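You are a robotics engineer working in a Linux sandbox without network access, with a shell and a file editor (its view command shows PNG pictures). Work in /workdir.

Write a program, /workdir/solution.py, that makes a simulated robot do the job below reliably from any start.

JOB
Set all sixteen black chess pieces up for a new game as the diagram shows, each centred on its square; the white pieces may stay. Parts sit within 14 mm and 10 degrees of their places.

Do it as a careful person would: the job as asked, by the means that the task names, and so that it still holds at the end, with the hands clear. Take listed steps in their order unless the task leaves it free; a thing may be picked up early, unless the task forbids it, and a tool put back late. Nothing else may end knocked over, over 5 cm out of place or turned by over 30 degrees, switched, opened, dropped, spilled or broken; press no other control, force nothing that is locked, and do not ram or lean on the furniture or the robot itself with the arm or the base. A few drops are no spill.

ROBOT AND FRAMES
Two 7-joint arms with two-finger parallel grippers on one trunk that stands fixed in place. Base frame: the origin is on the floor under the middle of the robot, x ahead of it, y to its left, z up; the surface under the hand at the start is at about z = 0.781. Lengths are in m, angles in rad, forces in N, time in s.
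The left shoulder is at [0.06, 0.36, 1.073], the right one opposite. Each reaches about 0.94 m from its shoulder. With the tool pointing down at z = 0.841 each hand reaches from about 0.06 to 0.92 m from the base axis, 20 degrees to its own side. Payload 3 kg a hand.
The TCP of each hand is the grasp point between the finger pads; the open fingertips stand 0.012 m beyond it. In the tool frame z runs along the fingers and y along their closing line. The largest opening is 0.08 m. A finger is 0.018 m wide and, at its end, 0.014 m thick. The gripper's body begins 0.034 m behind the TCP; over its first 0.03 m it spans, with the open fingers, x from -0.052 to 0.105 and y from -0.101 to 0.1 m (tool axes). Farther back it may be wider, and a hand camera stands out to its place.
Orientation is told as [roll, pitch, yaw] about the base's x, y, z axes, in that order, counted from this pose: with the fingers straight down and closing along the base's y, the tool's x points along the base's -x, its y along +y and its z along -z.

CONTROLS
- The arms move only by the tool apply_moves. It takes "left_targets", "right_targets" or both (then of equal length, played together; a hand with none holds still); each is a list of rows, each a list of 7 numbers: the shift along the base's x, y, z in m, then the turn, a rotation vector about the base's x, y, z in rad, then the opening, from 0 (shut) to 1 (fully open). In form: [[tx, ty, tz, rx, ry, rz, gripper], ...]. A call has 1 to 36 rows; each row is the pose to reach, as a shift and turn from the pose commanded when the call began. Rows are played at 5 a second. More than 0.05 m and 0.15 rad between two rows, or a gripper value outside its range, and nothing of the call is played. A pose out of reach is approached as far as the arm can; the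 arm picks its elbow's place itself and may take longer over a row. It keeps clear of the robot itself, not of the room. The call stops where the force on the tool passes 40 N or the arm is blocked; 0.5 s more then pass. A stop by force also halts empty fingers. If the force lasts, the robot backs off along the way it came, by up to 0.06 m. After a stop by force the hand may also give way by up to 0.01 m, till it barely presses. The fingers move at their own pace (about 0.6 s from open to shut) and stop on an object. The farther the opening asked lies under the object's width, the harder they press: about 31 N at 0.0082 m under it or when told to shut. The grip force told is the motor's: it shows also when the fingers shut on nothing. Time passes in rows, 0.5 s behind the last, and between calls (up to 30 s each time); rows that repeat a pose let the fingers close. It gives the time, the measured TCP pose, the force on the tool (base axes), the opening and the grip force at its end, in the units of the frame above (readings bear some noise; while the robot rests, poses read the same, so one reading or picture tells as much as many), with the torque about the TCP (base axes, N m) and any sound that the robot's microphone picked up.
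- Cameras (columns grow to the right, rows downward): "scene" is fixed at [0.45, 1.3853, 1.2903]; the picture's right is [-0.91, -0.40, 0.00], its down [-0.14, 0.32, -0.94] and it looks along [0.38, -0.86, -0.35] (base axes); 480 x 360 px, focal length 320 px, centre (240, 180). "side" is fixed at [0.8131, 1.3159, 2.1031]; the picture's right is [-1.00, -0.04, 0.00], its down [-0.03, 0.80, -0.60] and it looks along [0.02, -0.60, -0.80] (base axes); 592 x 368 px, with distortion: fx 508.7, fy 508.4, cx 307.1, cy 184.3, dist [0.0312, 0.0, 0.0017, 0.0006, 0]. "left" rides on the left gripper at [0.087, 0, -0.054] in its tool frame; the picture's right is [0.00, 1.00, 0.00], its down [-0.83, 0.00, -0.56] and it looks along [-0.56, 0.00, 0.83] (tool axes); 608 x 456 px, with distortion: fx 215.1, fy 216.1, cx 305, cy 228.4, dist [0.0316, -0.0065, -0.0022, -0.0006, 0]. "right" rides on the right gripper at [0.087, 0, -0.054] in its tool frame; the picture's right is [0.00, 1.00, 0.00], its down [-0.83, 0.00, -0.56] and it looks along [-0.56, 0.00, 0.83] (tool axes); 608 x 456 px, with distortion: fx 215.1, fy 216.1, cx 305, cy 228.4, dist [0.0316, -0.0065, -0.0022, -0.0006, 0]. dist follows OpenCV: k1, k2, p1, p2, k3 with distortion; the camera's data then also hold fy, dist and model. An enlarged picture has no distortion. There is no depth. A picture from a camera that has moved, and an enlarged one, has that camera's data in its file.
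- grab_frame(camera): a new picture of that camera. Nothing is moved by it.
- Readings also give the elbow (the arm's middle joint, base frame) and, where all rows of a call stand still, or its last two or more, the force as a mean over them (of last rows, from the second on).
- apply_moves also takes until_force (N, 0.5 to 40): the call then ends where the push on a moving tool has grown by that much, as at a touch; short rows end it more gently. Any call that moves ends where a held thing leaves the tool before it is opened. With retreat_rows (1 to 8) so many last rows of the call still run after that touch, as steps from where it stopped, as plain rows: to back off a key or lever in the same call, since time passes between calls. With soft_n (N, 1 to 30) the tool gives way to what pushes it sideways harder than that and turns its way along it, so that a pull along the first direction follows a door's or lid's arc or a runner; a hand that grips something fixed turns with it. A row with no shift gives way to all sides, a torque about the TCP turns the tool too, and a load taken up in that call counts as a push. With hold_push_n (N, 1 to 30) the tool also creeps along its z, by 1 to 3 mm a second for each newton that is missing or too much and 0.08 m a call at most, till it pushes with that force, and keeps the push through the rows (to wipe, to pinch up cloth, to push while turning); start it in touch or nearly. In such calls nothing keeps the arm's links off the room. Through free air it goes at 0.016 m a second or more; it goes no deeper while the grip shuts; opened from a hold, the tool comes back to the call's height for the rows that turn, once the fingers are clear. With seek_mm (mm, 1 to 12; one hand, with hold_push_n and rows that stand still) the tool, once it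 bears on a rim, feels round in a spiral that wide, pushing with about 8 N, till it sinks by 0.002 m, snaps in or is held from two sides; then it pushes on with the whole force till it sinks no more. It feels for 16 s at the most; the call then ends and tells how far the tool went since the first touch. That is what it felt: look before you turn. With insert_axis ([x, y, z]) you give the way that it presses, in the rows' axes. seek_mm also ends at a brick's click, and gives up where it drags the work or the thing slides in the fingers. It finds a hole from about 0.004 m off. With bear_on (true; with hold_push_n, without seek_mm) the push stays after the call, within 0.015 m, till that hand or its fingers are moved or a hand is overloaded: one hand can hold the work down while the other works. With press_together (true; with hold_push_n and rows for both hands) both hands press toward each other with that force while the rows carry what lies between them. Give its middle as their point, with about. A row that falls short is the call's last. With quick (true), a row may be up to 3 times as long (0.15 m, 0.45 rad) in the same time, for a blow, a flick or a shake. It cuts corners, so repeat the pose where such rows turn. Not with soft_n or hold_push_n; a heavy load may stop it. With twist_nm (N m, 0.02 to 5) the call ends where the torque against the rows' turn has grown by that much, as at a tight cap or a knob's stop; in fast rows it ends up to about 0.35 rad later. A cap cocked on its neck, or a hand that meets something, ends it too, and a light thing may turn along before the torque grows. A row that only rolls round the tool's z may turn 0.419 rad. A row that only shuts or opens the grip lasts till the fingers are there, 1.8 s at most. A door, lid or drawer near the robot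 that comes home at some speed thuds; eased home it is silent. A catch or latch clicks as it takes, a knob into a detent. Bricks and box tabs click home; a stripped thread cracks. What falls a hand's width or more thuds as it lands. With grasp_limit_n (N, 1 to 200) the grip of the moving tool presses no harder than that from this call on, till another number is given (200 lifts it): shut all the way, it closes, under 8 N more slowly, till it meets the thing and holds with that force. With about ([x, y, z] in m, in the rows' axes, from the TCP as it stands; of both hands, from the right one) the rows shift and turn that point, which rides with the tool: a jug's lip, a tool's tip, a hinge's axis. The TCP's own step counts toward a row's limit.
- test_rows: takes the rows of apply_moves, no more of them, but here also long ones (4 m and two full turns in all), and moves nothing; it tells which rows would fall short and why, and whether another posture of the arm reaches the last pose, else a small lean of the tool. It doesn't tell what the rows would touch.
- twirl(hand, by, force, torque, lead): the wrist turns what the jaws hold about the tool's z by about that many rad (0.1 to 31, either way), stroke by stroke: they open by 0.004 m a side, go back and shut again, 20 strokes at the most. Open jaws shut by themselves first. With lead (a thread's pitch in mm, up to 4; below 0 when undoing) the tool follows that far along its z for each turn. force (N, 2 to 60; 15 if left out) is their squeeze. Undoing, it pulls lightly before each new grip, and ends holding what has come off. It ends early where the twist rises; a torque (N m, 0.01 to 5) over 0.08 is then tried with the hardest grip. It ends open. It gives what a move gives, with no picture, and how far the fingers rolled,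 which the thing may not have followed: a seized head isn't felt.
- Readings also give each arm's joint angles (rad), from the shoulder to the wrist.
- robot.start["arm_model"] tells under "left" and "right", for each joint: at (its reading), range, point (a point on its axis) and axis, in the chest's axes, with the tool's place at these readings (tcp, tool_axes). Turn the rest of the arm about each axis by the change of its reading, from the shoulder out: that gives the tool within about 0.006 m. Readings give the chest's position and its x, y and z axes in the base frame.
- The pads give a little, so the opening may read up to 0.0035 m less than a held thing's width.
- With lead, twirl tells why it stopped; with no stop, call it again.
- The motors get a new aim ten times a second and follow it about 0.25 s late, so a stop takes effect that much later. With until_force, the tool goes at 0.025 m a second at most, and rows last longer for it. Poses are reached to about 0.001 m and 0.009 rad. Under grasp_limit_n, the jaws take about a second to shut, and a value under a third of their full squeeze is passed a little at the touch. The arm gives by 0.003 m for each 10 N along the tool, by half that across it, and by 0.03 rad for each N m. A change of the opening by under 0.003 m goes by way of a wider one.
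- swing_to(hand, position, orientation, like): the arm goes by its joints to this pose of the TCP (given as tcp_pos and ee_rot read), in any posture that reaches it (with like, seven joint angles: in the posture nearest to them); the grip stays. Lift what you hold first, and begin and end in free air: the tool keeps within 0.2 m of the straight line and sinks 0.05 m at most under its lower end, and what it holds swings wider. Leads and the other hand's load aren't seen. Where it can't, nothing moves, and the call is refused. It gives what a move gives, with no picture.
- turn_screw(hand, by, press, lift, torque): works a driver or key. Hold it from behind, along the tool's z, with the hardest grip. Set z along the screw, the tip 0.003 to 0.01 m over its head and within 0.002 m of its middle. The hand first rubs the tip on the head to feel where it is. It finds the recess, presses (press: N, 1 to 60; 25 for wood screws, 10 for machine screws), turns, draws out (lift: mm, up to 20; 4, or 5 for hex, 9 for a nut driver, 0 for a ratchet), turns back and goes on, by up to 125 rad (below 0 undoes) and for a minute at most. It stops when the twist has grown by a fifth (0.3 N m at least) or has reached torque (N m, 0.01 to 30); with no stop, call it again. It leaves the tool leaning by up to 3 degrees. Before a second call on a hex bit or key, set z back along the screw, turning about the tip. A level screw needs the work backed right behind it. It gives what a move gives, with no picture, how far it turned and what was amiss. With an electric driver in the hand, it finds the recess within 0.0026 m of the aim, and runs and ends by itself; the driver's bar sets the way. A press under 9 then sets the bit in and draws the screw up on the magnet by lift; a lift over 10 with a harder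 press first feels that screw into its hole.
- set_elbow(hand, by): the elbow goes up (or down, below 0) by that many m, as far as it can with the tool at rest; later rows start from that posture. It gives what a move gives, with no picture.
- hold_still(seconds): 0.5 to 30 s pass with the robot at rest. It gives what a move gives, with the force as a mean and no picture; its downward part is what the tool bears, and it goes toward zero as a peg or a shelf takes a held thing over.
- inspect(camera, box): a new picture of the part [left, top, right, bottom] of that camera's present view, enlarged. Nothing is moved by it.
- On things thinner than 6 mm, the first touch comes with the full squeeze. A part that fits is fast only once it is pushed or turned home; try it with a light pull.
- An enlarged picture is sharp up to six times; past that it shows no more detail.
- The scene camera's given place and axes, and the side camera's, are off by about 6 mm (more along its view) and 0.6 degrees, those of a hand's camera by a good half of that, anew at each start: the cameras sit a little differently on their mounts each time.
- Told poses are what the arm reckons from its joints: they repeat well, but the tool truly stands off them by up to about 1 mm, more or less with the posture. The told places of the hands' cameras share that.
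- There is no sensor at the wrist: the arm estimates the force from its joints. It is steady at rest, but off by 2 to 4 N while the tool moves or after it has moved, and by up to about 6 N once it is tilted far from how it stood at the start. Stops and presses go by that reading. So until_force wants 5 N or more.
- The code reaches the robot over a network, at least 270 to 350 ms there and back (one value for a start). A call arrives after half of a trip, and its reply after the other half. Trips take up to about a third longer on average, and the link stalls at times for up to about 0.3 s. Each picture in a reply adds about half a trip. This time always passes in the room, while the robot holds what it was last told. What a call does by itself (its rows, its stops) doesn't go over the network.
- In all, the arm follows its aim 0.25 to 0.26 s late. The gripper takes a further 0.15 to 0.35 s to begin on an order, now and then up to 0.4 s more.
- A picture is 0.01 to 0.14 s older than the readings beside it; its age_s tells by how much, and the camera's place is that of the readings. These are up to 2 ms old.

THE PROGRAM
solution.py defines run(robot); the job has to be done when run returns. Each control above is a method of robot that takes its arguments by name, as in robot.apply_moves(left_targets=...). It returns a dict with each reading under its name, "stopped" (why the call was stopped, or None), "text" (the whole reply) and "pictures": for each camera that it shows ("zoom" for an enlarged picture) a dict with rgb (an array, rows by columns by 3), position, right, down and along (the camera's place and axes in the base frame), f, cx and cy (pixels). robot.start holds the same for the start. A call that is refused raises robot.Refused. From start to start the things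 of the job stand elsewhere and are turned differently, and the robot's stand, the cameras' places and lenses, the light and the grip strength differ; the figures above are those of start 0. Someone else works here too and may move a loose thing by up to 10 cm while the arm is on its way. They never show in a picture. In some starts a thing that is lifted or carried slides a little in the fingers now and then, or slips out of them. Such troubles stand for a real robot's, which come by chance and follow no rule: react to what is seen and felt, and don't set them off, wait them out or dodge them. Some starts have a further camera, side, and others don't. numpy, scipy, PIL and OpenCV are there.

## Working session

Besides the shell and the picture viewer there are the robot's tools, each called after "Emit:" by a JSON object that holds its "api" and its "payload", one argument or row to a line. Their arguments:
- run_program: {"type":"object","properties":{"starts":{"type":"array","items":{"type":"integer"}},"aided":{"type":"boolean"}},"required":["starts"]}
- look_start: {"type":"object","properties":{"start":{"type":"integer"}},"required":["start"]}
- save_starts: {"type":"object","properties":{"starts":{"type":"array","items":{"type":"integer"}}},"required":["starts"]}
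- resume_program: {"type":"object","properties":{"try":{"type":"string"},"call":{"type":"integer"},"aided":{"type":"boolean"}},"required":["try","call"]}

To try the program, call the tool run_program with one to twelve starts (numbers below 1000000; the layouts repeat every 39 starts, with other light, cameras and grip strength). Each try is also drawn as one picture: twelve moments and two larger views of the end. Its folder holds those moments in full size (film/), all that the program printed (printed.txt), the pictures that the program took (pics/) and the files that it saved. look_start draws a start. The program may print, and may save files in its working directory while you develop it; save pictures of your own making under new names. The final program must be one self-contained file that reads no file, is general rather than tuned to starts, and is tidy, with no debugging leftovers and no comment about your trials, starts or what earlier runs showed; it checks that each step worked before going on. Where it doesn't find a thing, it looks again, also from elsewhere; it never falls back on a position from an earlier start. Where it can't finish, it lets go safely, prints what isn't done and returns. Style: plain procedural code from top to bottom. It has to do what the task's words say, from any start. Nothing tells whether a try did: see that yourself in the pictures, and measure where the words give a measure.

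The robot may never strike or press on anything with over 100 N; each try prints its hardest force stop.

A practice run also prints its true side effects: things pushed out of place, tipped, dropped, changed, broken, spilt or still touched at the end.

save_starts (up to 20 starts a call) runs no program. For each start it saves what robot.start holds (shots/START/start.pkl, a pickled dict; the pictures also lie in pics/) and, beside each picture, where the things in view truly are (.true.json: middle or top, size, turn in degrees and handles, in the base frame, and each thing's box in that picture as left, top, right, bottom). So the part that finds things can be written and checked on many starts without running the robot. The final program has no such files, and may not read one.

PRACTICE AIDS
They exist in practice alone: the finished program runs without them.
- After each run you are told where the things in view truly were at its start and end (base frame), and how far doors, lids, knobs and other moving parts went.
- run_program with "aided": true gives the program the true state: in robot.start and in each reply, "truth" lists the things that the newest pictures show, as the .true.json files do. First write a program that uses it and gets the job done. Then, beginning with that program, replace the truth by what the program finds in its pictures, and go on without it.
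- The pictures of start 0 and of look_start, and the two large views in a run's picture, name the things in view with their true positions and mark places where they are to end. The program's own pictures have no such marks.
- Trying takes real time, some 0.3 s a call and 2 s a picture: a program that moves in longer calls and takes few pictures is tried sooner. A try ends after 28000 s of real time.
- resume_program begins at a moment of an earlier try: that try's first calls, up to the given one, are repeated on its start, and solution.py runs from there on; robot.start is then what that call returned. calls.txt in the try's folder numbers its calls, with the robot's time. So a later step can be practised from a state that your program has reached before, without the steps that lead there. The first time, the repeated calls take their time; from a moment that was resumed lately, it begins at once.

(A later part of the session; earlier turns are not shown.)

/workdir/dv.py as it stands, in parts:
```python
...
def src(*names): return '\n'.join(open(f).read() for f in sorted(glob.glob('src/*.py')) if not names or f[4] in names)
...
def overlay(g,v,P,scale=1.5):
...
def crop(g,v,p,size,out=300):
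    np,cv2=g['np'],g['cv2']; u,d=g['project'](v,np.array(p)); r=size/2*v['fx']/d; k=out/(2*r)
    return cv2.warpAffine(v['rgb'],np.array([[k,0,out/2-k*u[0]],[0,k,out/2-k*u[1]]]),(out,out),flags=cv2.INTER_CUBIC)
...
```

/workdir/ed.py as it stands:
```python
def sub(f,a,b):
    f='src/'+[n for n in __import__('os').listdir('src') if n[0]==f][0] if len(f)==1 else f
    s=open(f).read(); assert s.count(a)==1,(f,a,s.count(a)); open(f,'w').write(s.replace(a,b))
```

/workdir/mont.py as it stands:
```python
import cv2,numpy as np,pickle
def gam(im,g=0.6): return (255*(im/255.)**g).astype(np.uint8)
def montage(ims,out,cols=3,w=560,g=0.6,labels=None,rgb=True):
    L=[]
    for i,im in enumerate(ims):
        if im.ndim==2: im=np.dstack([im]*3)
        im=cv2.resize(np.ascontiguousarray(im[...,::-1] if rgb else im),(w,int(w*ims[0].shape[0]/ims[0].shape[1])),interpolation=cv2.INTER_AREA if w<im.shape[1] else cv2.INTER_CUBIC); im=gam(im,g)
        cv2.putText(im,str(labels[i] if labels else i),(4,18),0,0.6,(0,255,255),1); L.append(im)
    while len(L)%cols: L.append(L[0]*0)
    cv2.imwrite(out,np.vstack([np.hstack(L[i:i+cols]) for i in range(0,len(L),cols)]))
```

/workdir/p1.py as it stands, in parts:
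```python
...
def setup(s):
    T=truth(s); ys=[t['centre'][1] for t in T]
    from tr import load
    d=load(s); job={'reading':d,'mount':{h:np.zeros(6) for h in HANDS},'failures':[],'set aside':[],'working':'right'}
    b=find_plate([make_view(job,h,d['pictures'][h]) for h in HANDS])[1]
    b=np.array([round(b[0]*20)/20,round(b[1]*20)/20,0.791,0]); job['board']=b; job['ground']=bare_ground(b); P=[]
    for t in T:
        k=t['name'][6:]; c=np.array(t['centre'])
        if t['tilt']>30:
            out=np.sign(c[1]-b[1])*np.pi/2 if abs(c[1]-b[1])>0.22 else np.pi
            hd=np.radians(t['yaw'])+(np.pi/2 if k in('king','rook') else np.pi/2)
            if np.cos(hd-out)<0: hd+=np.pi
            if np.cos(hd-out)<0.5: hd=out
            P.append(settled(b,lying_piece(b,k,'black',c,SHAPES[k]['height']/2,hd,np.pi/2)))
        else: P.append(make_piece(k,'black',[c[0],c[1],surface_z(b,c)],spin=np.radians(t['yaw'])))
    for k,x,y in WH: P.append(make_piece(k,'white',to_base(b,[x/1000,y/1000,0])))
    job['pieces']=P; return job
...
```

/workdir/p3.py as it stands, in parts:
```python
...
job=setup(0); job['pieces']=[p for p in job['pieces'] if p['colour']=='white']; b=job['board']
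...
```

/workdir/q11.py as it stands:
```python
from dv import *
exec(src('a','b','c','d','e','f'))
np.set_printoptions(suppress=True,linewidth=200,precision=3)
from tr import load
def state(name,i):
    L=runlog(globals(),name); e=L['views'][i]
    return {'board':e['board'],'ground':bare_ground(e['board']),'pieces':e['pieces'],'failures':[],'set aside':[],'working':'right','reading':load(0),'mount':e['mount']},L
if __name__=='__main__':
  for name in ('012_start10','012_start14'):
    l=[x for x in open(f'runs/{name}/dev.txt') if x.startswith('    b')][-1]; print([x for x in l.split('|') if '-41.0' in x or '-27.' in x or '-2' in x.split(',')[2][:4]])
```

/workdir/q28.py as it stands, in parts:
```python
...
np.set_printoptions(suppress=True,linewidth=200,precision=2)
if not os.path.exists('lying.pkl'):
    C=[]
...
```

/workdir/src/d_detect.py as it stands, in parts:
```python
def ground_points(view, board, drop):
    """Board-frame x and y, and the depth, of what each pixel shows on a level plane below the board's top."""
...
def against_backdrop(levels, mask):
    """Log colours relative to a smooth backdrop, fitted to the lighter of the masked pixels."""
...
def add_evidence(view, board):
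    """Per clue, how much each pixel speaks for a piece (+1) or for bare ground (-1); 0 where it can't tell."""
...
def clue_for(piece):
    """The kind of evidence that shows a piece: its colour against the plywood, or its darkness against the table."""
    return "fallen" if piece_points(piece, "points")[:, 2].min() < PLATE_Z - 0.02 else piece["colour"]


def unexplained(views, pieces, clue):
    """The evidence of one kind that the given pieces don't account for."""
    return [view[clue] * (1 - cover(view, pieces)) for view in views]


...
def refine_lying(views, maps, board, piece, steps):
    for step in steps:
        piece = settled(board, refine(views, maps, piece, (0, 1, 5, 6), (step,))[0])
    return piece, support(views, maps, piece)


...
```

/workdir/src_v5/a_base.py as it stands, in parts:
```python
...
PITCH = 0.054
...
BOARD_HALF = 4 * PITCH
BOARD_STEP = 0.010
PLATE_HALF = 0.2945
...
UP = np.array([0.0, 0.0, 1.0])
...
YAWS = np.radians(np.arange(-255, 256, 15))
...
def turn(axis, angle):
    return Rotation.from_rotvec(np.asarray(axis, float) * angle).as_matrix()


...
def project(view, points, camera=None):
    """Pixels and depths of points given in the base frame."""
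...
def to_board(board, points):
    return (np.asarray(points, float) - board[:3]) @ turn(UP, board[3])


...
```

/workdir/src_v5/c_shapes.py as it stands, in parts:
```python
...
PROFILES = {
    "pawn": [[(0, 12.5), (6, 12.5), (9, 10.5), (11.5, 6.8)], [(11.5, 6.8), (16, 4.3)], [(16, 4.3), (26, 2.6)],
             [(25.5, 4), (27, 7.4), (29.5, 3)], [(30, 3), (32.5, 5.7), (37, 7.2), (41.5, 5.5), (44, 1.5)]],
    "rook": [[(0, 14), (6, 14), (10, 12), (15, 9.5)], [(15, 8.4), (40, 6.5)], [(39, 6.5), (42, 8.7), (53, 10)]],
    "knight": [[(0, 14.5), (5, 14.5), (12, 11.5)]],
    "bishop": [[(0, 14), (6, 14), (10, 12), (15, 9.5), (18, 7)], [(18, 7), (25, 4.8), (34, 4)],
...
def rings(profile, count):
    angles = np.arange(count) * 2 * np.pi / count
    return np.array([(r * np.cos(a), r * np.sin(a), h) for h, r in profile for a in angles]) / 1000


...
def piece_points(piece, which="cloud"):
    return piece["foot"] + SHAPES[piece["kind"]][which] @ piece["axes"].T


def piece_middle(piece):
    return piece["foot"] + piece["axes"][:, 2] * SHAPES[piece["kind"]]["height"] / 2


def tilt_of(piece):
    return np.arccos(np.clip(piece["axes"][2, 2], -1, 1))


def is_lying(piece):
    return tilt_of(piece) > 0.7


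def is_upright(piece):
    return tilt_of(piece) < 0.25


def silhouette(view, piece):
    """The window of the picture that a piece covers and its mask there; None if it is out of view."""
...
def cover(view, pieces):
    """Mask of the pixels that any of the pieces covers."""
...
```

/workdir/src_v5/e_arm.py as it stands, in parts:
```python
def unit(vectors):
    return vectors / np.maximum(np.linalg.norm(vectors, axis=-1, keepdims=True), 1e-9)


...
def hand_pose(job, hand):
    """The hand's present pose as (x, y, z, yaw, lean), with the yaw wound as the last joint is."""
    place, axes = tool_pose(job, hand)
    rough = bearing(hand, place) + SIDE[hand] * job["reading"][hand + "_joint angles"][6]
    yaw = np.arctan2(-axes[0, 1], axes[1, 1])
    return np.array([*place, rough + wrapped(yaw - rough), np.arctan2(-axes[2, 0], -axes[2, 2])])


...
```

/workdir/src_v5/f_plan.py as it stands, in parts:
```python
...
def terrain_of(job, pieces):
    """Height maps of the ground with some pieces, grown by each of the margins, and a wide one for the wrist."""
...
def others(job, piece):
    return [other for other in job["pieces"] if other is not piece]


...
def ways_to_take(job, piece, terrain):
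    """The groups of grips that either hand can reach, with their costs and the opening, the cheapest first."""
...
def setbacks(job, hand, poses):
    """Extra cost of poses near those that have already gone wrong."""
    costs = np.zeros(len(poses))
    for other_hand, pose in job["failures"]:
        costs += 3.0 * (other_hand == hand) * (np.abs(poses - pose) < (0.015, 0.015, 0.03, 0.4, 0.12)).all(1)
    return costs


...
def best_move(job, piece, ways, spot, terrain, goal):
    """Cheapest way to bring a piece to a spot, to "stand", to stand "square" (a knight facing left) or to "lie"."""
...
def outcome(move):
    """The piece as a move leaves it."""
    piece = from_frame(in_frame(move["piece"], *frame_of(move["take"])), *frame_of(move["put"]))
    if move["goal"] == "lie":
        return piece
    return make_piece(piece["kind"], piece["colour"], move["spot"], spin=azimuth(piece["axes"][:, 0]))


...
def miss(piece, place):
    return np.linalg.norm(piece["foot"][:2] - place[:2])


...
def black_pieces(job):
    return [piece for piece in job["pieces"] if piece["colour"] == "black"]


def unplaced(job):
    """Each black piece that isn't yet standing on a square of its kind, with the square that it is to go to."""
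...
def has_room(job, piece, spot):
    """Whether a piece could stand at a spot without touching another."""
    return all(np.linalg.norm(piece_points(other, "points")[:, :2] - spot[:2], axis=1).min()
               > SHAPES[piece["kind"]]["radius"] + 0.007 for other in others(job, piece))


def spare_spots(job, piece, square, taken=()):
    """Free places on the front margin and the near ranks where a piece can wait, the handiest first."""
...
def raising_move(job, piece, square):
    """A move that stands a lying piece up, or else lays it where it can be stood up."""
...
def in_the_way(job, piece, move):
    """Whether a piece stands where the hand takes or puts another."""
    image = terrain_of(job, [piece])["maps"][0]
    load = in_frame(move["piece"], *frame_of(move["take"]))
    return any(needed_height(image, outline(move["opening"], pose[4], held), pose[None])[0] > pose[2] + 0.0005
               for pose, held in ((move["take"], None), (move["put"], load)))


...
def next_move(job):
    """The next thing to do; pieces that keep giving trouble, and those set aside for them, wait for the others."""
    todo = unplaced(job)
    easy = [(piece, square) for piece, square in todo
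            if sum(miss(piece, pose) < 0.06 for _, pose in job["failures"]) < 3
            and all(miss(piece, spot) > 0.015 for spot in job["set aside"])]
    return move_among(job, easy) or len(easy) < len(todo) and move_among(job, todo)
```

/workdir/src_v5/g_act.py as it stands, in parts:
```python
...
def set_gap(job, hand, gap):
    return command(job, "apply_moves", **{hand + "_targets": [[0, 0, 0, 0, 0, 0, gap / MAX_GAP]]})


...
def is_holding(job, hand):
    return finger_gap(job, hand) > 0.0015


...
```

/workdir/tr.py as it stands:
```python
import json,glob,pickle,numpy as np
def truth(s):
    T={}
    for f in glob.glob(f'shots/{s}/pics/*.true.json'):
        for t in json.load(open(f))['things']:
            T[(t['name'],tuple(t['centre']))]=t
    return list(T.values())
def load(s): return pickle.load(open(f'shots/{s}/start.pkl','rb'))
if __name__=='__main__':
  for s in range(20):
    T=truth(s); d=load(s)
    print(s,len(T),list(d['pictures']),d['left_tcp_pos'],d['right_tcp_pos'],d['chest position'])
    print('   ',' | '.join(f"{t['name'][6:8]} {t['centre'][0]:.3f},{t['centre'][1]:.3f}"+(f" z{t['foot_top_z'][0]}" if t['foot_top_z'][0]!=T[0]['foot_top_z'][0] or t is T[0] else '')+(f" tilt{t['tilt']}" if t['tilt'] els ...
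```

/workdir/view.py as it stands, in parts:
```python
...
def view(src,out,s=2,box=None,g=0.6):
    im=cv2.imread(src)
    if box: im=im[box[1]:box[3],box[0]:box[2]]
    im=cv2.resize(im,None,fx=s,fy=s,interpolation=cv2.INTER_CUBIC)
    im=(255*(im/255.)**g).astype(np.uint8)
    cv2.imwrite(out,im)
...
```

```bash
cd /workdir; python q28.py v | awk '$4!="[" || $5>0.15' | grep -v "\[-0" | head -50
python - <<'E'
from ed import sub
sub('c','''def silhouette(view, piece):
    """The window of the picture that a piece covers and its mask there; None if it is out of view."""''','''def silhouette(view, piece, with_felt=True):
    """The window of the picture that a piece covers and its mask there; None if it is out of view."""''')
sub('c','''1, cv2.LINE_8, 4)
''','''1, cv2.LINE_8, 4)
    if not with_felt and piece["axes"][:, 2] @ (piece["foot"] - view["camera"][0]) > 0:
        cv2.fillConvexPoly(mask, corners[:RING_CORNERS], 0, cv2.LINE_8, 4)
''')
sub('c','rings(profile, 14)','rings(profile, RING_CORNERS)')
sub('c','KINDS = tuple(PROFILES)\n','KINDS = tuple(PROFILES)\nRING_CORNERS = 14\n')
sub('d','''        shown = silhouette(view, piece)
        if shown:
            patch = evidence''','''        shown = silhouette(view, piece, with_felt=False)
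        if shown:
            patch = evidence''')
E
python q28.py
```

```text
012_start10 34 pawn [ 0.32  1.33  2.02 -0.31  0.98  0.  ]
012_start12 24 pawn [ 0.35  8.08  8.45 -0.31  0.98  0.  ]
012_start12 25 pawn [ 0.34  7.29  9.04 -0.31  0.98  0.  ]
012_start12 26 pawn [ 0.32  0.84  0.79 -0.31  0.98  0.  ]
012_start12 27 pawn [ 0.31  1.19  0.99 -0.31  0.98  0.  ]
012_start14 25 rook [ 0.16  4.34 -2.98 -0.72  1.01  0.  ]
012_start14 26 rook [ 0.39  2.57 -2.78 -0.72  1.01  0.  ]
012_start15 24 rook [ 0.19 11.16 -7.    0.28  0.01  0.  ]
012_start15 25 rook [ 0.19 10.03 -6.85  0.28  0.01  0.  ]
012_start17 30 bishop [ 0.46  0.16  1.    0.11 -0.01  0.  ]
012_start17 31 bishop [ 0.45 -0.4  -1.13  0.11 -0.01  0.  ]
014_start18 10 rook [ 0.16  1.34  0.41 -0.72  0.01  0.  ]
014_start20 19 king [0.09 2.48 0.05 0.27 0.   0.  ]
014_start21 10 rook [ 0.19 -0.73 -2.14  0.28  0.01  0.  ]
014_start27 392 bishop [ 0.18 -1.25  5.37 -2.89  0.99  0.  ]
014_start4 8 king [0.11 2.94 0.36 0.11 0.   0.  ]
014_start4 12 pawn [ 0.33  1.49  0.74 -0.31  0.98  0.  ]
015_start14 10 rook [ 0.18 -0.69 -2.63  0.28  0.01  0.  ]
015_start32 8 rook [ 0.4   1.35 -0.99  0.28  0.01  0.  ]
015_start32 9 rook [ 0.39  0.04 -1.5   0.28  0.01  0.  ]
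015_start32 10 rook [ 0.16  0.01 -2.36  0.28  0.01  0.  ]
015_start33 8 pawn [ 0.31 -1.55  0.86 -0.31  0.98  0.  ]
015_start36 10 rook [ 0.17  0.17 -0.91  0.28  0.01  0.  ]
016_start40 10 pawn [ 0.34 -0.83 -1.96 -0.31  0.98  0.  ]
016_start43 12 pawn [ 0.32  1.09  0.77 -0.31  0.98  0.  ]
016_start45 10 rook [ 0.16  1.45  0.14 -0.72  0.01  0.  ]
016_start45 12 pawn [ 0.32 -1.65 -0.13 -0.31  0.98  0.  ]
016_start52 19 knight [ 0.16  1.35 -0.39 -2.37  0.03  1.  ]
016_start57 10 rook [ 0.18  1.38  0.49 -0.72  0.01  0.  ]
016_start60 10 rook [ 0.17 -1.03 -1.25  0.28  0.01  0.  ]
016_start62 20 knight [ 0.28  3.77 -3.56 -0.19 -0.74  1.  ]
016_start64 8 king [ 0.37  7.62 -3.7  -2.14  3.    0.  ]
016_start64 9 knight [ 0.63  1.97 -1.95  2.51  2.15  1.  ]
016_start64 10 knight [ 0.69  4.75  1.05 -1.32  4.13  1.  ]
016_start64 11 knight [ 0.21  6.19 -0.4   2.43 -4.61  1.  ]
016_start76 8 rook [ 0.2   3.67 -1.49 -0.22  1.01  0.  ]
sole seen other 30 mean [ 1.94 -0.31 -0.3   0.57] sd [3.43 3.39 0.7  0.66] max [11.16  9.04  2.89  3.  ]
sole seen knight 5 mean [ 3.6  -1.05  0.21  0.19] sd [1.78 1.57 1.97 2.94] max [6.19 3.56 2.51 4.61]
not other 43 mean [ 0.9  -1.07 -0.23  0.42] sd [1.49 1.33 0.39 0.49] max [5.6  5.41 0.73 1.01]
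not knight 5 mean [ 1.19 -0.55 -0.84  0.73] sd [0.67 1.13 1.64 1.55] max [2.36 1.94 2.42 2.21]
18.593576192855835
sole seen other 26 mean [-1.6  -0.28 -0.13  0.43] sd [3.63 2.97 0.36 0.47] max [7.53 7.79 0.72 1.01]
sole seen knight 3 mean [-8.01 -1.5   3.1  -4.39] sd [6.17 2.03 2.36 4.43] max [14.5   3.52  5.35 10.62]
not other 47 mean [ 0.27 -1.03 -0.27  0.43] sd [1.67 1.44 0.55 0.49] max [5.6  5.41 2.89 1.01]
not knight 7 mean [ 1.05 -0.45 -0.19 -0.99] sd [1.03 0.98 2.67 4.13] max [ 2.36  1.94  5.25 10.57]
21.370529174804688
```

```bash
cd /workdir; cp src_v5/c_shapes.py src/c_shapes.py; cp src_v5/d_detect.py src/d_detect.py; python - <<'E'
from ed import sub
sub('d','(piece_points(piece)[::2] - weight)','(piece_points(piece) - weight)')
E
cat > q29.py <<'E'
from dv import *
exec(src('a','b','c','d','e','f'))
np.set_printoptions(suppress=True,linewidth=200,precision=2)
C=pickle.load(open('lying.pkl','rb')); ims=[]
for name,i,e in C:
    if f'{name}:{i}' not in sys.argv[1:]: continue
    v=e['view']; b=e['board']; add_evidence(v,b); T=e['truth']; T=T['things'] if isinstance(T,dict) else T
    p=min([p for p in e['pieces'] if is_lying(p)],key=lambda p:np.linalg.norm(p['foot']-v['tool'][0]))
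    M=unexplained([v],[o for o in e['pieces'] if o is not p],clue_for(p))
    q,_=refine_lying([v],M,b,p,(0.003,0.0015,0.0007,0.0003))
    ev=np.repeat(((M[0]+1)*127).astype(np.uint8)[...,None],3,2)
    c=piece_middle(q)
    ims+=[crop(globals(),dict(v,rgb=overlay(globals(),v,[q],1)),c,0.11,240),crop(globals(),dict(v,rgb=ev),c,0.11,240)]
montage(ims,'m.png',cols=6,w=240,g=1)
E
python q29.py 012_start12:24 012_start15:24 016_start64:8 016_start64:10 016_start64:11 016_start62:20 012_start14:25 016_start76:8 012_start17:30 016_start43:12 015_start32:8 016_start62:21
```

```text
(no output)
```

View /workdir/m.png

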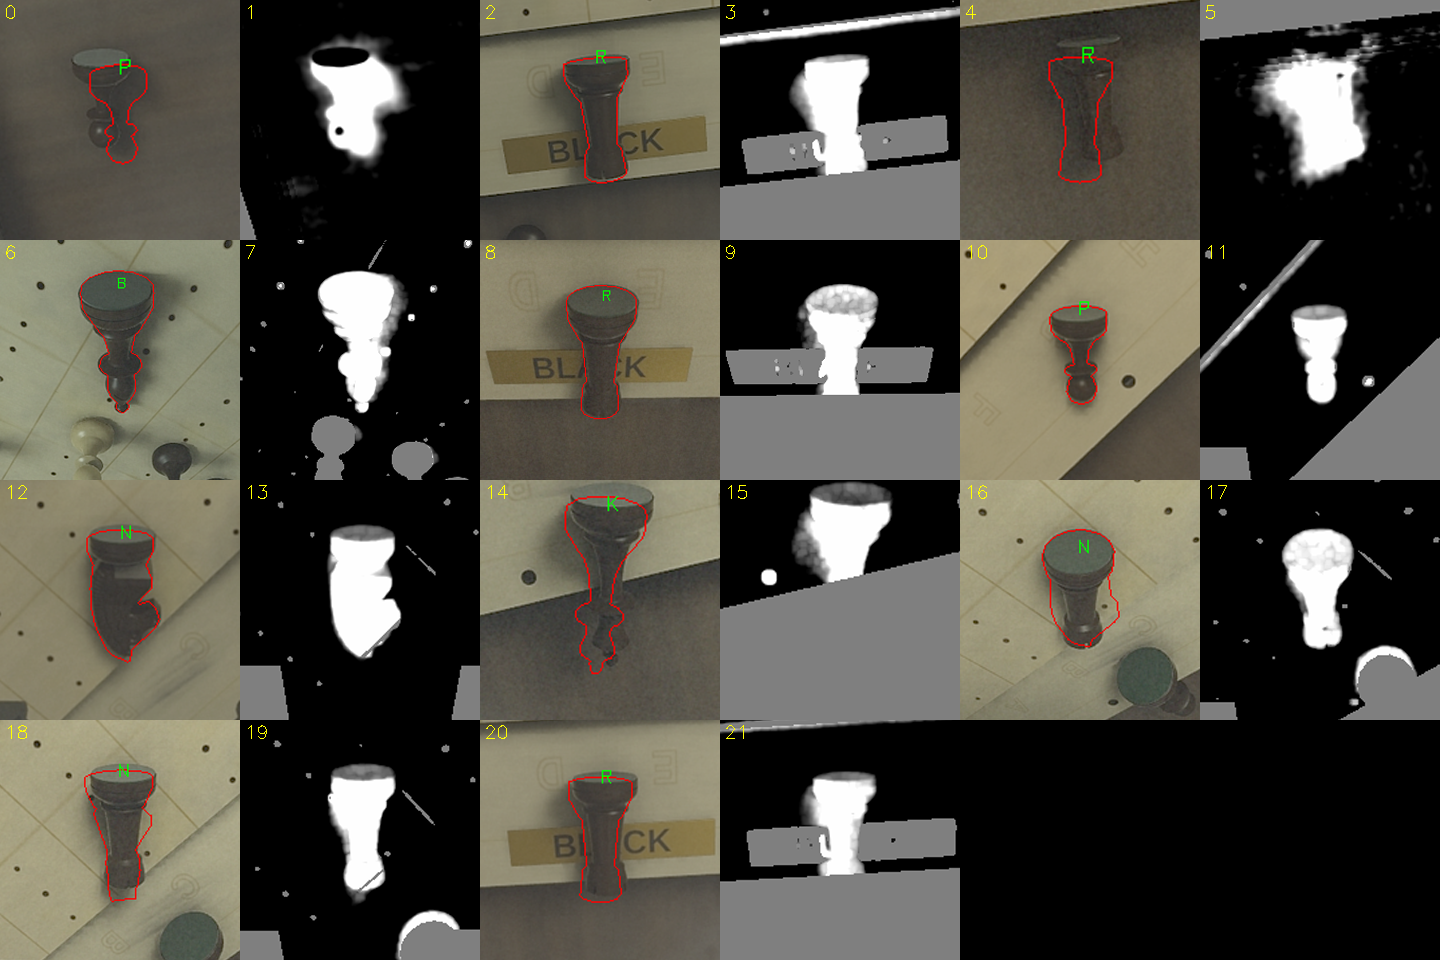

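```bash
cd /workdir; cat > q30.py <<'E'
from dv import *
exec(src('a','b','c','d','e','f'))
np.set_printoptions(suppress=True,linewidth=200,precision=2)
C=pickle.load(open('lying.pkl','rb')); ims=[]
for name,i,e in C:
    v=e['view']; b=e['board']; add_evidence(v,b)
    ly=[p for p in e['pieces'] if is_lying(p)]
    if not ly: continue
    p=min(ly,key=lambda p:np.linalg.norm(p['foot']-v['tool'][0]))
    if clue_for(p)=='fallen' or p['axes'][:,2]@unit(p['foot']-v['camera'][0])<0.25: continue
    M=unexplained([v],[o for o in e['pieces'] if o is not p],clue_for(p))
    q,_=refine_lying([v],M,b,p,(0.003,0.0015,0.0007,0.0003))
    x,y,_=ground_points(v,b,BOARD_STEP); ply=v['free']&(np.maximum(abs(x),abs(y))<PLATE_HALF-.003)
    c=against_backdrop(np.log(cv2.GaussianBlur(v["rgb"].astype(np.float32), (0, 0), 0.8) + 2), ply)
    F=np.stack([c.mean(2),(c[...,0]+3*c[...,1])/4-c[...,2],cv2.GaussianBlur(c[...,1]-c[...,0],(0,0),1.0)],-1)
    u=project(v,q['foot'])[0].round().astype(int); m=cover(v,[q]); body=cv2.erode(m,np.ones((7,7)))>0
    free=ply&(cv2.dilate(cover(v,e['pieces']),np.ones((9,9)))==0); sh=free&(F[...,0]<-.2)&(F[...,0]>-.6)&(abs(np.maximum(abs(x),abs(y))-BOARD_HALF)>.015)
    print(name,i,'felt',F[u[1]-3:u[1],u[0]-3:u[0]+3].mean((0,1)),'body',np.median(F[body],0),'shadow',np.median(F[sh],0),'g99',np.percentile(F[free][:,2],[99,99.9]))
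E
python q30.py
```

```text
012_start10 34 felt [-0.63 -0.17  0.11] body [-1.32 -0.17 -0.04] shadow [-0.32  0.   -0.01] g99 [0.02 0.02]
012_start12 26 felt [-0.72 -0.19  0.1 ] body [-1.36 -0.16 -0.04] shadow [-0.32 -0.01 -0.  ] g99 [0.01 0.1 ]
012_start12 27 felt [-0.7  -0.18  0.11] body [-1.36 -0.15 -0.04] shadow [-0.31 -0.01 -0.  ] g99 [0.01 0.02]
012_start14 26 felt [-0.83 -0.17  0.1 ] body [-1.17 -0.18 -0.  ] shadow [-0.34  0.02 -0.  ] g99 [0.03 0.04]
012_start17 30 felt [-0.97 -0.18  0.11] body [-1.2  -0.18  0.01] shadow [-0.3  -0.01 -0.  ] g99 [0.02 0.03]
012_start17 31 felt [-1.34 -0.18  0.05] body [-1.29 -0.15 -0.01] shadow [-0.48  0.07 -0.03] g99 [0.02 0.05]
014_start4 12 felt [-0.62 -0.16  0.09] body [-1.33 -0.18 -0.01] shadow [-0.31 -0.01  0.  ] g99 [0.03 0.11]
015_start32 8 felt [-0.84 -0.14  0.09] body [-1.18 -0.15 -0.04] shadow [-0.4   0.21 -0.07] g99 [0.02 0.03]
015_start32 9 felt [-1.25 -0.16  0.08] body [-1.21 -0.15 -0.03] shadow [-0.5   0.35 -0.12] g99 [0.02 0.03]
015_start33 8 felt [-1.35 -0.18  0.05] body [-1.31 -0.17  0.03] shadow [-0.28 -0.   -0.  ] g99 [0.02 0.03]
016_start40 10 felt [-1.32 -0.13  0.07] body [-1.37 -0.12 -0.02] shadow [-0.32 -0.02  0.  ] g99 [0.01 0.02]
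016_start43 12 felt [-0.64 -0.17  0.09] body [-1.38 -0.16 -0.03] shadow [-0.31 -0.01 -0.  ] g99 [0.01 0.1 ]
016_start45 12 felt [-1.41 -0.11  0.02] body [-1.37 -0.13 -0.02] shadow [-0.27  0.01 -0.01] g99 [0.02 0.03]
016_start62 20 felt [-0.44 -0.16  0.09] body [-1.16 -0.24 -0.01] shadow [-0.35  0.01 -0.  ] g99 [0.01 0.02]
016_start64 8 felt [-0.89 -0.15  0.06] body [-1.33 -0.19  0.01] shadow [-0.32  0.02 -0.01] g99 [0.03 0.07]
016_start64 9 felt [-1.02 -0.17  0.15] body [-1.15 -0.15 -0.01] shadow [-0.31 -0.01  0.  ] g99 [0.02 0.08]
016_start64 10 felt [-0.85 -0.19  0.17] body [-0.86 -0.16  0.  ] shadow [-0.31 -0.01  0.  ] g99 [0.02 0.03]
016_start64 11 felt [-0.44 -0.17  0.1 ] body [-1.26 -0.17 -0.02] shadow [-0.33 -0.01  0.  ] g99 [0.02 0.03]
```

```bash
cd /workdir; python - <<'E'
from ed import sub
sub('d','''    black = cv2.dilate(np.clip((-light - 5 * yellow - 1.35) / 0.4, -1, 1), np.ones((3, 3)))
''','''    black = cv2.dilate(np.clip((-light - 5 * yellow + 8 * felt_green(colours) - 1.35) / 0.4, -1, 1), np.ones((3, 3)))
''')
sub('d','''def table_evidence(''','''def felt_green(colours):
    """How much greener than the backdrop each pixel is, as the felt under a piece's base is."""
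    return np.maximum(cv2.GaussianBlur(colours[..., 1] - colours[..., 0], (0, 0), 1.0) - 0.035, 0)


def table_evidence(''')
sub('d','''    return np.where(table, np.clip((darkness - 0.15) / 0.1, -1, 1), 0).astype(np.float32)
''','''    colours = log_colours(view)
    darkness += 5 * felt_green(colours - np.median(colours[table], 0)) if table.any() else 0
    return np.where(table, np.clip((darkness - 0.15) / 0.1, -1, 1), 0).astype(np.float32)
''')
sub('d','''against_backdrop(np.log(cv2.GaussianBlur(view["rgb"].astype(np.float32), (0, 0), 0.8) + 2), plywood)''','''against_backdrop(log_colours(view), plywood)''')
sub('a','''def to_base(''','''def log_colours(view):
    return np.log(cv2.GaussianBlur(view["rgb"].astype(np.float32), (0, 0), 0.8) + 2)


def to_base(''')
E
python q28.py; python q29.py 012_start12:24 012_start15:24 016_start64:8 016_start64:10 016_start64:11 016_start62:20 012_start14:25 016_start76:8 012_start17:30 016_start43:12 015_start32:8 012_start15:25
```

```text
sole seen other 30 mean [ 1.28 -0.6  -0.24  0.47] sd [2.76 3.08 0.62 0.49] max [9.98 8.4  2.89 1.1 ]
sole seen knight 5 mean [ 2.76 -0.74 -0.53  1.75] sd [1.78 1.46 1.65 1.84] max [5.39 3.39 2.51 4.13]
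not other 43 mean [ 0.78 -1.03 -0.23  0.42] sd [1.44 1.37 0.39 0.49] max [6.07 5.39 0.73 1.01]
not knight 5 mean [ 1.19 -0.55 -0.8   0.73] sd [0.67 1.13 1.68 1.55] max [2.36 1.94 2.42 2.21]
21.839040756225586
```

View /workdir/m.png

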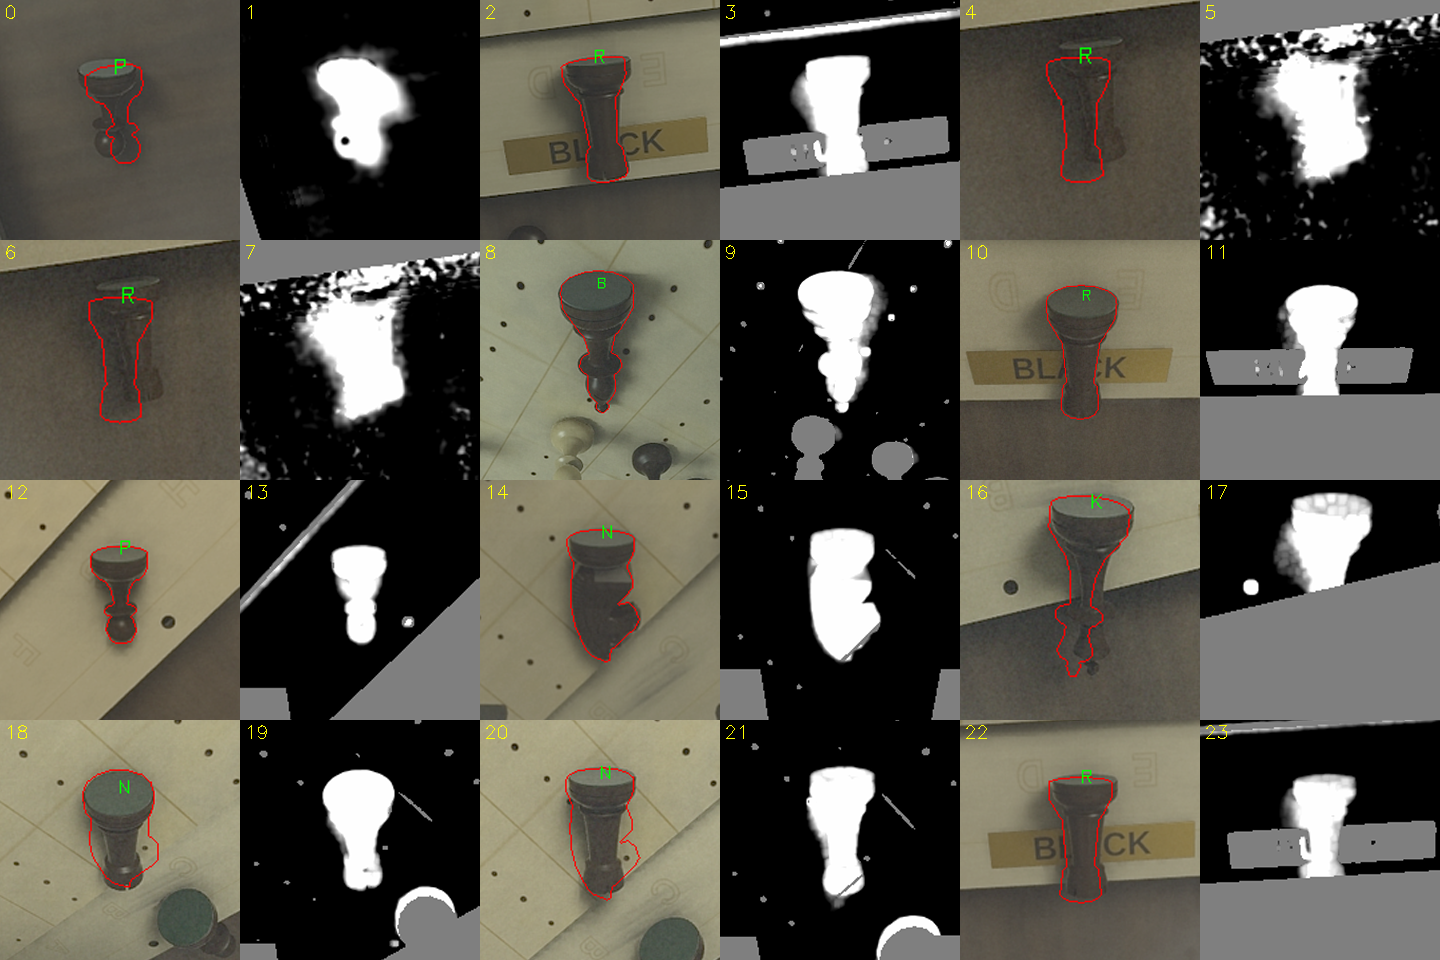

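```bash
cd /workdir; cp src_v5/a_base.py src/a_base.py; cp src_v5/d_detect.py src/d_detect.py; python - <<'E'
from ed import sub
sub('d','(piece_points(piece)[::2] - weight)','(piece_points(piece) - weight)')
sub('d','''    black = cv2.dilate(np.clip((-light - 5 * yellow - 1.35) / 0.4, -1, 1), np.ones((3, 3)))
''','''    felt = np.maximum(cv2.GaussianBlur(colours[..., 1] - colours[..., 0], (0, 0), 1.0) - 0.035, 0)
    black = cv2.dilate(np.clip((-light - 5 * yellow + 8 * felt - 1.35) / 0.4, -1, 1), np.ones((3, 3)))
''')
E
cat q12.py; head -30 runs/016_start64/dev.txt | cut -c1-1300 | grep -v "letgo\| q \["; (python q12.py 016_start64:0 016_start62:0 016_start52:0 &  python q12.py 016_start64:1 016_start62:1 016_start76:0; wait)
```

```text
from q2 import *
for a in sys.argv[1:]:
    name,k=a.split(':'); job,V,T=logsurvey(globals(),name,int(k)); b=job['board']; L=runlog(globals(),name); a,z=L['surveys'][int(k)]
    T={}
    for e in L['views'][a:z]:
        for x in e['truth']['things'] if isinstance(e['truth'],dict) else e['truth']: T[x['name'],tuple(x['centre'])]=x
    T=list(T.values()); t=time.time(); P=find_black_pieces(V,b); P+=find_fallen_pieces(V,b,P)
    print(name,len(V),cmp(P,T),round(time.time()-t),[(p['kind'],round(np.degrees(tilt_of(p))),round(1000*min(np.linalg.norm(piece_middle(p)-x['centre']) for x in T),1)) for p in P if clue_for(p)=='fallen'])
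[34s #20] SURVEY None views 0.. board [ 0.799 -0.     0.791 -0.002] cpu 60 black 16 todo 16
    bqueen [41.8, -45.6, 0.0] tilt 0 | bknight [-239.5, -19.0, 5.3] tilt 105 az 180 | bking [-257.0, 97.5, 8.4] tilt 109 az 167 | bbishop [3.3, 38.4, 0.0] tilt 0 | brook [-4.5, 106.5, 0.0] tilt 0 | bknight [-72.7, -142.9, 0.0] tilt 0 az 115 | bbishop [-155.8, -83.2, 0.0] tilt 0 | bpawn [-100.7, 77.5, 0.0] tilt 0 | bpawn [-79.8, 37.8, 0.0] tilt 0 | brook [-4.5, 211.5, 0.0] tilt 0 | bpawn [-94.3, 128.2, 0.0] tilt 0 | bpawn [-20.7, -31.3, 0.0] tilt 0 | bpawn [-64.7, 201.3, 0.0] tilt 0 | bpawn [-50.0, -236.2, 3.5] tilt 100 az -90 | bpawn [-113.4, -205.1, 0.0] tilt 0 | bpawn [-9.0, -137.1, 0.0] tilt 0 | wknight [82.0, 82.5, 0.0] tilt 0 az -21 | wknight [79.5, -123.0, 0.0] tilt 0 az -97 | wpawn [137.5, -133.5, 0.0] tilt 0 | wpawn [-27.5, -82.0, 0.0] tilt 0 | wpawn [-75.5, -22.5, 0.0] tilt 0 | wpawn [134.0, 82.5, 0.0] tilt 0 | wpawn [134.0, 135.5, 0.0] tilt 0 | wpawn [133.0, -79.5, 0.0] tilt 0 | wpawn [136.0, 28.5, 0.0] tilt 0
[34s #20] MOVE bking [-257.0, 97.5, 8.4] tilt 109 az 167 stand right -> [-189.0, -27.0] yaw 167>150 lean -42>54 cost 7.6
    confirm v8 True shift [-5.   1.4] purity 0.86 stray 78 bking [-262.0, 99.0, 8.6] tilt 112 az 163  TRUE black king d [-6.1  5.6 -2.4] yaw -129.0 tilt 108
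[75s #24] MOVE bknight [-239.5, -19.0, 5.3] tilt 105 az 180 lie right -> [-189.0, 81.0] yaw 180>135 lean 10>10 cost 17.8
    confirm v9 True shift [ 1.  -3.1] purity 0.92 stray 6 bknight [-238.4, -22.0, 5.1] tilt 101 az 178  TRUE black rook d [-4.2  1.1 -2.5] yaw -114.0 tilt 95
    confirm v10 True shift [-1.7 -0.3] purity 0.61 stray 6 bknight [-170.2, 60.2, 15.2] tilt 102 az 136  TRUE black rook d [-3.9  2.8 -2.9] yaw -157.0 tilt 95
[95s #33] MOVE bknight [-170.2, 60.2, 15.2] tilt 102 az 136 lie right -> [-189.0, -27.0] yaw 136>135 lean -12>-12 cost 9.9
    confirm v11 True shift [-0.3  1.2] purity 0.76 stray 0 bknight [-170.5, 61.4, 14.3] tilt 92 az 136  TRUE black rook d [-4.4  4.7  1.1] yaw -157.0 tilt 95
    confirm v12 True shift [ 0.4 -4.5] purity 0.86 stray 20 bknight [-166.3, -50.5, 14.4] tilt 90 az 137  TRUE black rook d [-2.7  0.5  2.2] yaw -149.0 tilt 95
[115s #42] MOVE bknight [-166.3, -50.5, 14.4] tilt 90 az 137 stand right -> [-189.0, -27.0] yaw 137>135 lean -48>30 cost 5.6
    confirm v13 True shift [0. 0.] purity 0.87 stray 19 bknight [-166.3, -50.5, 14.4] tilt 90 az 137  TRUE black rook d [-2.7  0.5  2.2] yaw -149.0 tilt 95
    confirm v14 True shift [ 0.3 -0.7] purity 0.77 stray 12 bknight [-188.7, -27.7, 0.0] tilt 0 az -36  TRUE black rook d [-1.8 -0.7  2.3] yaw -44.0 tilt 0
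[137s #52] MOVE bking [-262.0, 99.0, 8.6] tilt 112 az 163 stand right -> [-255.0, 135.0] yaw 163>150 lean -48>51 cost 7.6
    confirm v15 True shift [-1.4  1.3] purity 0.89 stray 77 bking [-263.4, 100.2, 8.3] tilt 112 az 164  TRUE black king d [-7.6  6.2 -2.8] yaw -129.0 tilt 108
[158s #59]     STOP stopped in row 5 (right hand): the force on the tool changed by as much as was asked; the commanded pose now l
    confirm v16 True shift [-5.3 -4.4] purity 0.94 stray 54 bking [-260.3, 130.6, -10.0] tilt 0  TRUE black king d [-1.1 -1.3  0. ] yaw -69.0 tilt 0
[163s #63] MOVE bpawn [-50.0, -236.2, 3.5] tilt 100 az -90 stand right -> [-255.0, -27.0] yaw 90>120 lean 42>-45 cost 7.8
    confirm v17 True shift [ 2.2 -1.1] purity 0.92 stray 71 bpawn [-47.8, -237.3, 3.5] tilt 100 az -90  TRUE black pawn d [-2.1  0.8 -0.3] yaw 166.0 tilt 99
016_start64 8 n16 worst 2.8 0 | 1 16 []
016_start62 8 n16 worst 2.8 0 33 []
016_start76 8 n16 worst 1.9 -0 | -1 33 []
016_start64 8 n16 worst 4.5 1 | 4 54 []
016_start62 8 n16 worst 2.3 1 37 []
016_start52 8 n16 worst 2.6 -2 16 []
```

```bash
cd /workdir; python - <<'E'
from ed import sub
sub('f','''def clearing_move(job, piece, square):
    """A move that takes a standing black piece out of the way of raising a lying one."""
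    standing = [other for other in black_pieces(job) if is_upright(other)]
    fixed = [other for other in job["pieces"] if not any(other is one for one in standing)]
    plan = raising_move(dict(job, pieces=fixed), piece, square)
    for blocker in [other for other in standing if plan and in_the_way(job, other, plan)]:
        terrain = terrain_of(job, others(job, blocker))
        ways = ways_to_take(job, blocker, terrain)
        goals = [(place, "square") for other, place in unplaced(job)
                 if other is blocker and has_room(job, other, place)]
        goals += [(spot, "stand") for spot in spare_spots(job, blocker, blocker["foot"])]
        for spot, goal in goals:
            move = best_move(job, blocker, ways, spot, terrain, goal)
            if move and not in_the_way(job, outcome(move), plan):
                job["set aside"].append(spot)
                return move
    return None
''','''def is_set_aside(job, piece):
    return any(miss(piece, spot) < 0.015 for spot in job["set aside"])


def retreats(job, blocker, piece):
    """Where a standing piece can go to make room for another; a white one only steps aside, off the first ranks."""
    if blocker["colour"] == "black":
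        homes = [place for other, place in unplaced(job) if other is blocker and has_room(job, other, place)]
        spots = spare_spots(job, blocker, blocker["foot"])
        return [(place, "square") for place in homes] + [(spot, "stand") for spot in spots]
    spots = [blocker["foot"] + WHITE_STEP * turn(UP, angle)[0] for angle in np.arange(16) * np.pi / 8]
    spots = [spot for spot in spots if has_room(job, blocker, spot) and to_board(job["board"], spot)[0] > -1.6 * PITCH]
    return [(spot, "stand") for spot in sorted(spots, key=lambda spot: -np.linalg.norm(spot - piece_middle(piece)))]


def clearing_move(job, piece, square):
    """A move that takes a standing piece out of the way of raising a lying one; white pawns are the last resort."""
    standing = [other for other in job["pieces"] if is_upright(other)]
    black = [other for other in standing if other["colour"] == "black"]
    white = sorted((other for other in standing if other["colour"] == "white" and other["kind"] == "pawn"
                    and not is_set_aside(job, other)), key=lambda other: miss(other, piece_middle(piece)))
    for movable in (black, black + white[:1], black + white[:2]):
        fixed = [other for other in job["pieces"] if not any(other is one for one in movable)]
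        plan = raising_move(dict(job, pieces=fixed), piece, square)
        for blocker in [other for other in movable if plan and in_the_way(job, other, plan)]:
            terrain = terrain_of(job, others(job, blocker))
            ways = ways_to_take(job, blocker, terrain)
            for spot, goal in retreats(job, blocker, piece):
                move = best_move(job, blocker, ways, spot, terrain, goal)
                if move and not in_the_way(job, outcome(move), plan):
                    job["set aside"].append(spot)
                    return move
    return None
''')
sub('f','''            if sum(miss(piece, pose) < 0.06 for _, pose in job["failures"]) < 3
            and all(miss(piece, spot) > 0.015 for spot in job["set aside"])]''','''            if sum(miss(piece, pose) < 0.06 for _, pose in job["avoid"]) < 3 and not is_set_aside(job, piece)]''')
sub('f','''        yaws = YAWS
''','''        yaws = YAWS if piece["colour"] == "black" else takes[np.argmin(way["costs"]), 3:4]
''')
sub('f','''extra + 0.3 * np.abs(takes[:, 3:4] - puts[:, 3])''','''extra + 0.3 * np.abs(takes[:, 3:4] - puts[:, 3])''')
sub('f','"""Extra cost of poses near those that have already gone wrong."""','"""Extra cost of poses near those that have gone wrong, or in which a piece has been laid down before."""')
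sub('a','CARRY_LIFT = 0.018\n','CARRY_LIFT = 0.018\nWHITE_STEP = 0.035\n')
sub('g','''    piece.update(outcome(dict(move, take=take, put=put)))
''','''    piece.update(outcome(dict(move, take=take, put=put)))
    if move["goal"] == "lie":
        job["avoid"].append((hand, put))
''')
sub('g','''    """Open the fingers where they are and rise clear of the pieces; tells whether that was done."""
    opened = any(set_gap(job, hand, gap) for _ in range(2))
    pose = hand_pose(job, hand)
''','''    """Open the fingers where they are, unless they are empty, and rise clear; tells whether that was done."""
    gap *= is_holding(job, hand)
    opened = gap == 0 or any(set_gap(job, hand, gap) for _ in range(2))
    pose = hand_pose(job, hand)
''')
E
sed -i 's/"failures"/"avoid"/g' src/*.py; sed -i "s/'failures'/'avoid'/g" q11.py p1.py p2.py p3.py exp_*.py; grep -n "failures" *.py src/*.py | grep -v ^solution; grep -n "def best_move" -A32 src/f_plan.py | tail -22
```

```text
e1.py:103:            if sum(miss(piece, pose) < 0.06 for _, pose in job["failures"]) < 3]
e1.py:107:            if sum(miss(piece, pose) < 0.06 for _, pose in job["failures"]) < 3
191-            leans = [(upright - np.sign(upright) * short, 4 * short) for short in (0.0, 0.12, 0.22)]
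192-        yaws = YAWS if piece["colour"] == "black" else takes[np.argmin(way["costs"]), 3:4]
193-        level = tool_axes(0, leans[0][0]) @ load["axes"]
194-        if goal == "lie":
195-            yaws = job["board"][3] + np.radians([-495, -225, -135, 135, 225, 495]) - azimuth(level[:, 2])
196-        elif goal == "square" and piece["kind"] == "knight":
197-            yaws = job["board"][3] + np.pi / 2 - azimuth(level[:, 0]) + 2 * np.pi * np.arange(-1, 2)
198-        for lean, extra in leans:
199-            if abs(lean) > 1.2:
200-                continue
201-            puts = resting_poses(job["board"], load, spot, yaws, lean)
202-            costs = pose_costs(hand, puts, outline(way["opening"], lean, load), terrain) + setbacks(job, hand, puts)
203-            costs = way["costs"][:, None] + costs + extra + 0.3 * np.abs(takes[:, 3:4] - puts[:, 3])
204-            i, j = np.unravel_index(np.argmin(costs), costs.shape)
205-            if costs[i, j] < (best["cost"] if best else np.inf):
206-                best = {"cost": costs[i, j], "piece": piece, "hand": hand, "take": takes[i], "put": puts[j],
207-                        "opening": way["opening"], "spot": spot, "goal": goal}
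208-    return dearer(best, 6 * miss(piece, spot) * is_lying(piece))
209-
210-
211-def outcome(move):
212-    """The piece as a move leaves it."""
```

```bash
cd /workdir; python - <<'E'
from ed import sub
sub('g','    gap *= is_holding(job, hand)\n','    gap = gap if is_holding(job, hand) else 0.0\n')
E
cat > q31.py <<'E'
from q11 import *
def desc(job,m):
    if not m: return None
    d=np.degrees; b=job['board']; p=m['piece']
    return f"{p['colour']} {p['kind']} {(to_board(b,p['foot'])*1000).round()} tilt {d(tilt_of(p)):.0f} {m['goal']} {m['hand']} -> {(to_board(b,m['spot'])*1000).round()} yaw {d(m['take'][3]):.0f}>{d(m['put'][3]):.0f} lean {d(m['take'][4]):.0f}>{d(m['put'][4]):.0f} cost {m['cost']:.1f}"
if __name__=='__main__':
  job,L=state(sys.argv[1],int(sys.argv[2]))
  for k in range(int(sys.argv[3])):
    t=time.time(); m=next_move(job); print(desc(job,m),round(time.time()-t,1))
    if not m: break
    m['piece'].update(outcome(m))
E
grep -n "SURVEY\|MOVE\|FAILED" runs/016_start57/dev.txt | cut -c1-150 | sed -n 14,34p; python q31.py 016_start57 59 5
```

```text
64:[314s #136] MOVE bpawn [-11.7, -132.9, 0.0] tilt 0 square right -> [-135.0, -81.0] yaw 105>15 lean -20>-20 cost 4.5
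70:[339s #145]   FAILED
71:[369s #164] SURVEY None views 33.. board [ 0.8   -0.051  0.791 -0.001] cpu 16 black 16 todo 6
74:[369s #164] MOVE bknight [-189.3, -133.3, 0.0] tilt 0 az 98 square right -> [-189.0, -135.0] yaw 98>90 lean -10>-10 cost 1.3
79:[407s #175] MOVE bqueen [30.0, -43.2, 0.0] tilt 0 square right -> [-189.0, 27.0] yaw 165>135 lean -20>-20 cost 4.3
84:[428s #184] MOVE bbishop [28.0, 16.4, 0.0] tilt 0 square right -> [-189.0, 81.0] yaw 180>135 lean -20>-20 cost 5.1
89:[448s #193] MOVE bpawn [-17.7, -19.5, 0.0] tilt 0 square right -> [-135.0, -27.0] yaw 165>0 lean -10>-10 cost 6.2
94:[472s #203] MOVE bknight [-29.4, 195.0, 0.0] tilt 0 az -86 square left -> [-189.0, 135.0] yaw 94>-90 lean -10>-10 cost 6.9
99:[535s #235] SURVEY None views 51.. board [ 0.8   -0.051  0.791 -0.001] cpu 19 black 16 todo 1
102:[586s #254] SURVEY None views 59.. board [ 0.8   -0.051  0.791  0.   ] cpu 20 black 16 todo 1
105:[636s #273] SURVEY None views 67.. board [ 0.8   -0.051  0.791 -0.   ] cpu 22 black 16 todo 1
109:[699s #294] SURVEY None views 75.. board [ 0.8   -0.051  0.791 -0.003] cpu 20 black 16 todo 1
113:[758s #315] SURVEY None views 83.. board [ 0.8   -0.051  0.791  0.   ] cpu 21 black 16 todo 1
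117:[817s #336] SURVEY None views 91.. board [ 0.8   -0.051  0.791 -0.   ] cpu 19 black 16 todo 1
121:[876s #357] SURVEY None views 99.. board [ 0.8   -0.051  0.791 -0.002] cpu 16 black 16 todo 1
124:[923s #376] SURVEY None views 107.. board [ 0.8   -0.051  0.791 -0.002] cpu 19 black 16 todo 1
128:[980s #397] SURVEY None views 115.. board [ 0.8   -0.051  0.791 -0.   ] cpu 13 black 16 todo 1
131:[1026s #416] SURVEY None views 123.. board [ 0.8   -0.051  0.791 -0.002] cpu 12 black 16 todo 1
None 0.0
```

```bash
cd /workdir; python q31.py 016_start57 50 5; python q31.py 016_start62 20 3
```

```text
black pawn [-137.   27.    0.] tilt 0 stand right -> [-81.  27.   0.] yaw 0>-30 lean 0>0 cost 1.2 3.6
white pawn [-27. -82.   0.] tilt 0 stand right -> [  5. -95.   0.] yaw -30>-30 lean 10>10 cost 0.3 2.1
black pawn [-81.  27.   0.] tilt 0 square right -> [-135.   27.    0.] yaw -30>0 lean 0>0 cost 3.8 7.8
black pawn [-135.   27.    0.] tilt 0 stand right -> [-81.  27.   0.] yaw 0>-30 lean 0>0 cost 1.2 3.0
black pawn [-81.  27.   0.] tilt 0 square right -> [-135.   27.    0.] yaw -30>0 lean 0>0 cost 3.8 10.2
black knight [-170.   64.   15.] tilt 103 stand right -> [ -81. -135.    0.] yaw 134>120 lean -48>43 cost 11.4 3.7
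black rook [-17.  74.   0.] tilt 0 square right -> [-189.  189.    0.] yaw 0>-15 lean 10>10 cost 2.2 1.9
black pawn [-109.  178.    0.] tilt 0 square right -> [-135.  189.    0.] yaw -15>-15 lean 10>10 cost 2.3 0.9
```

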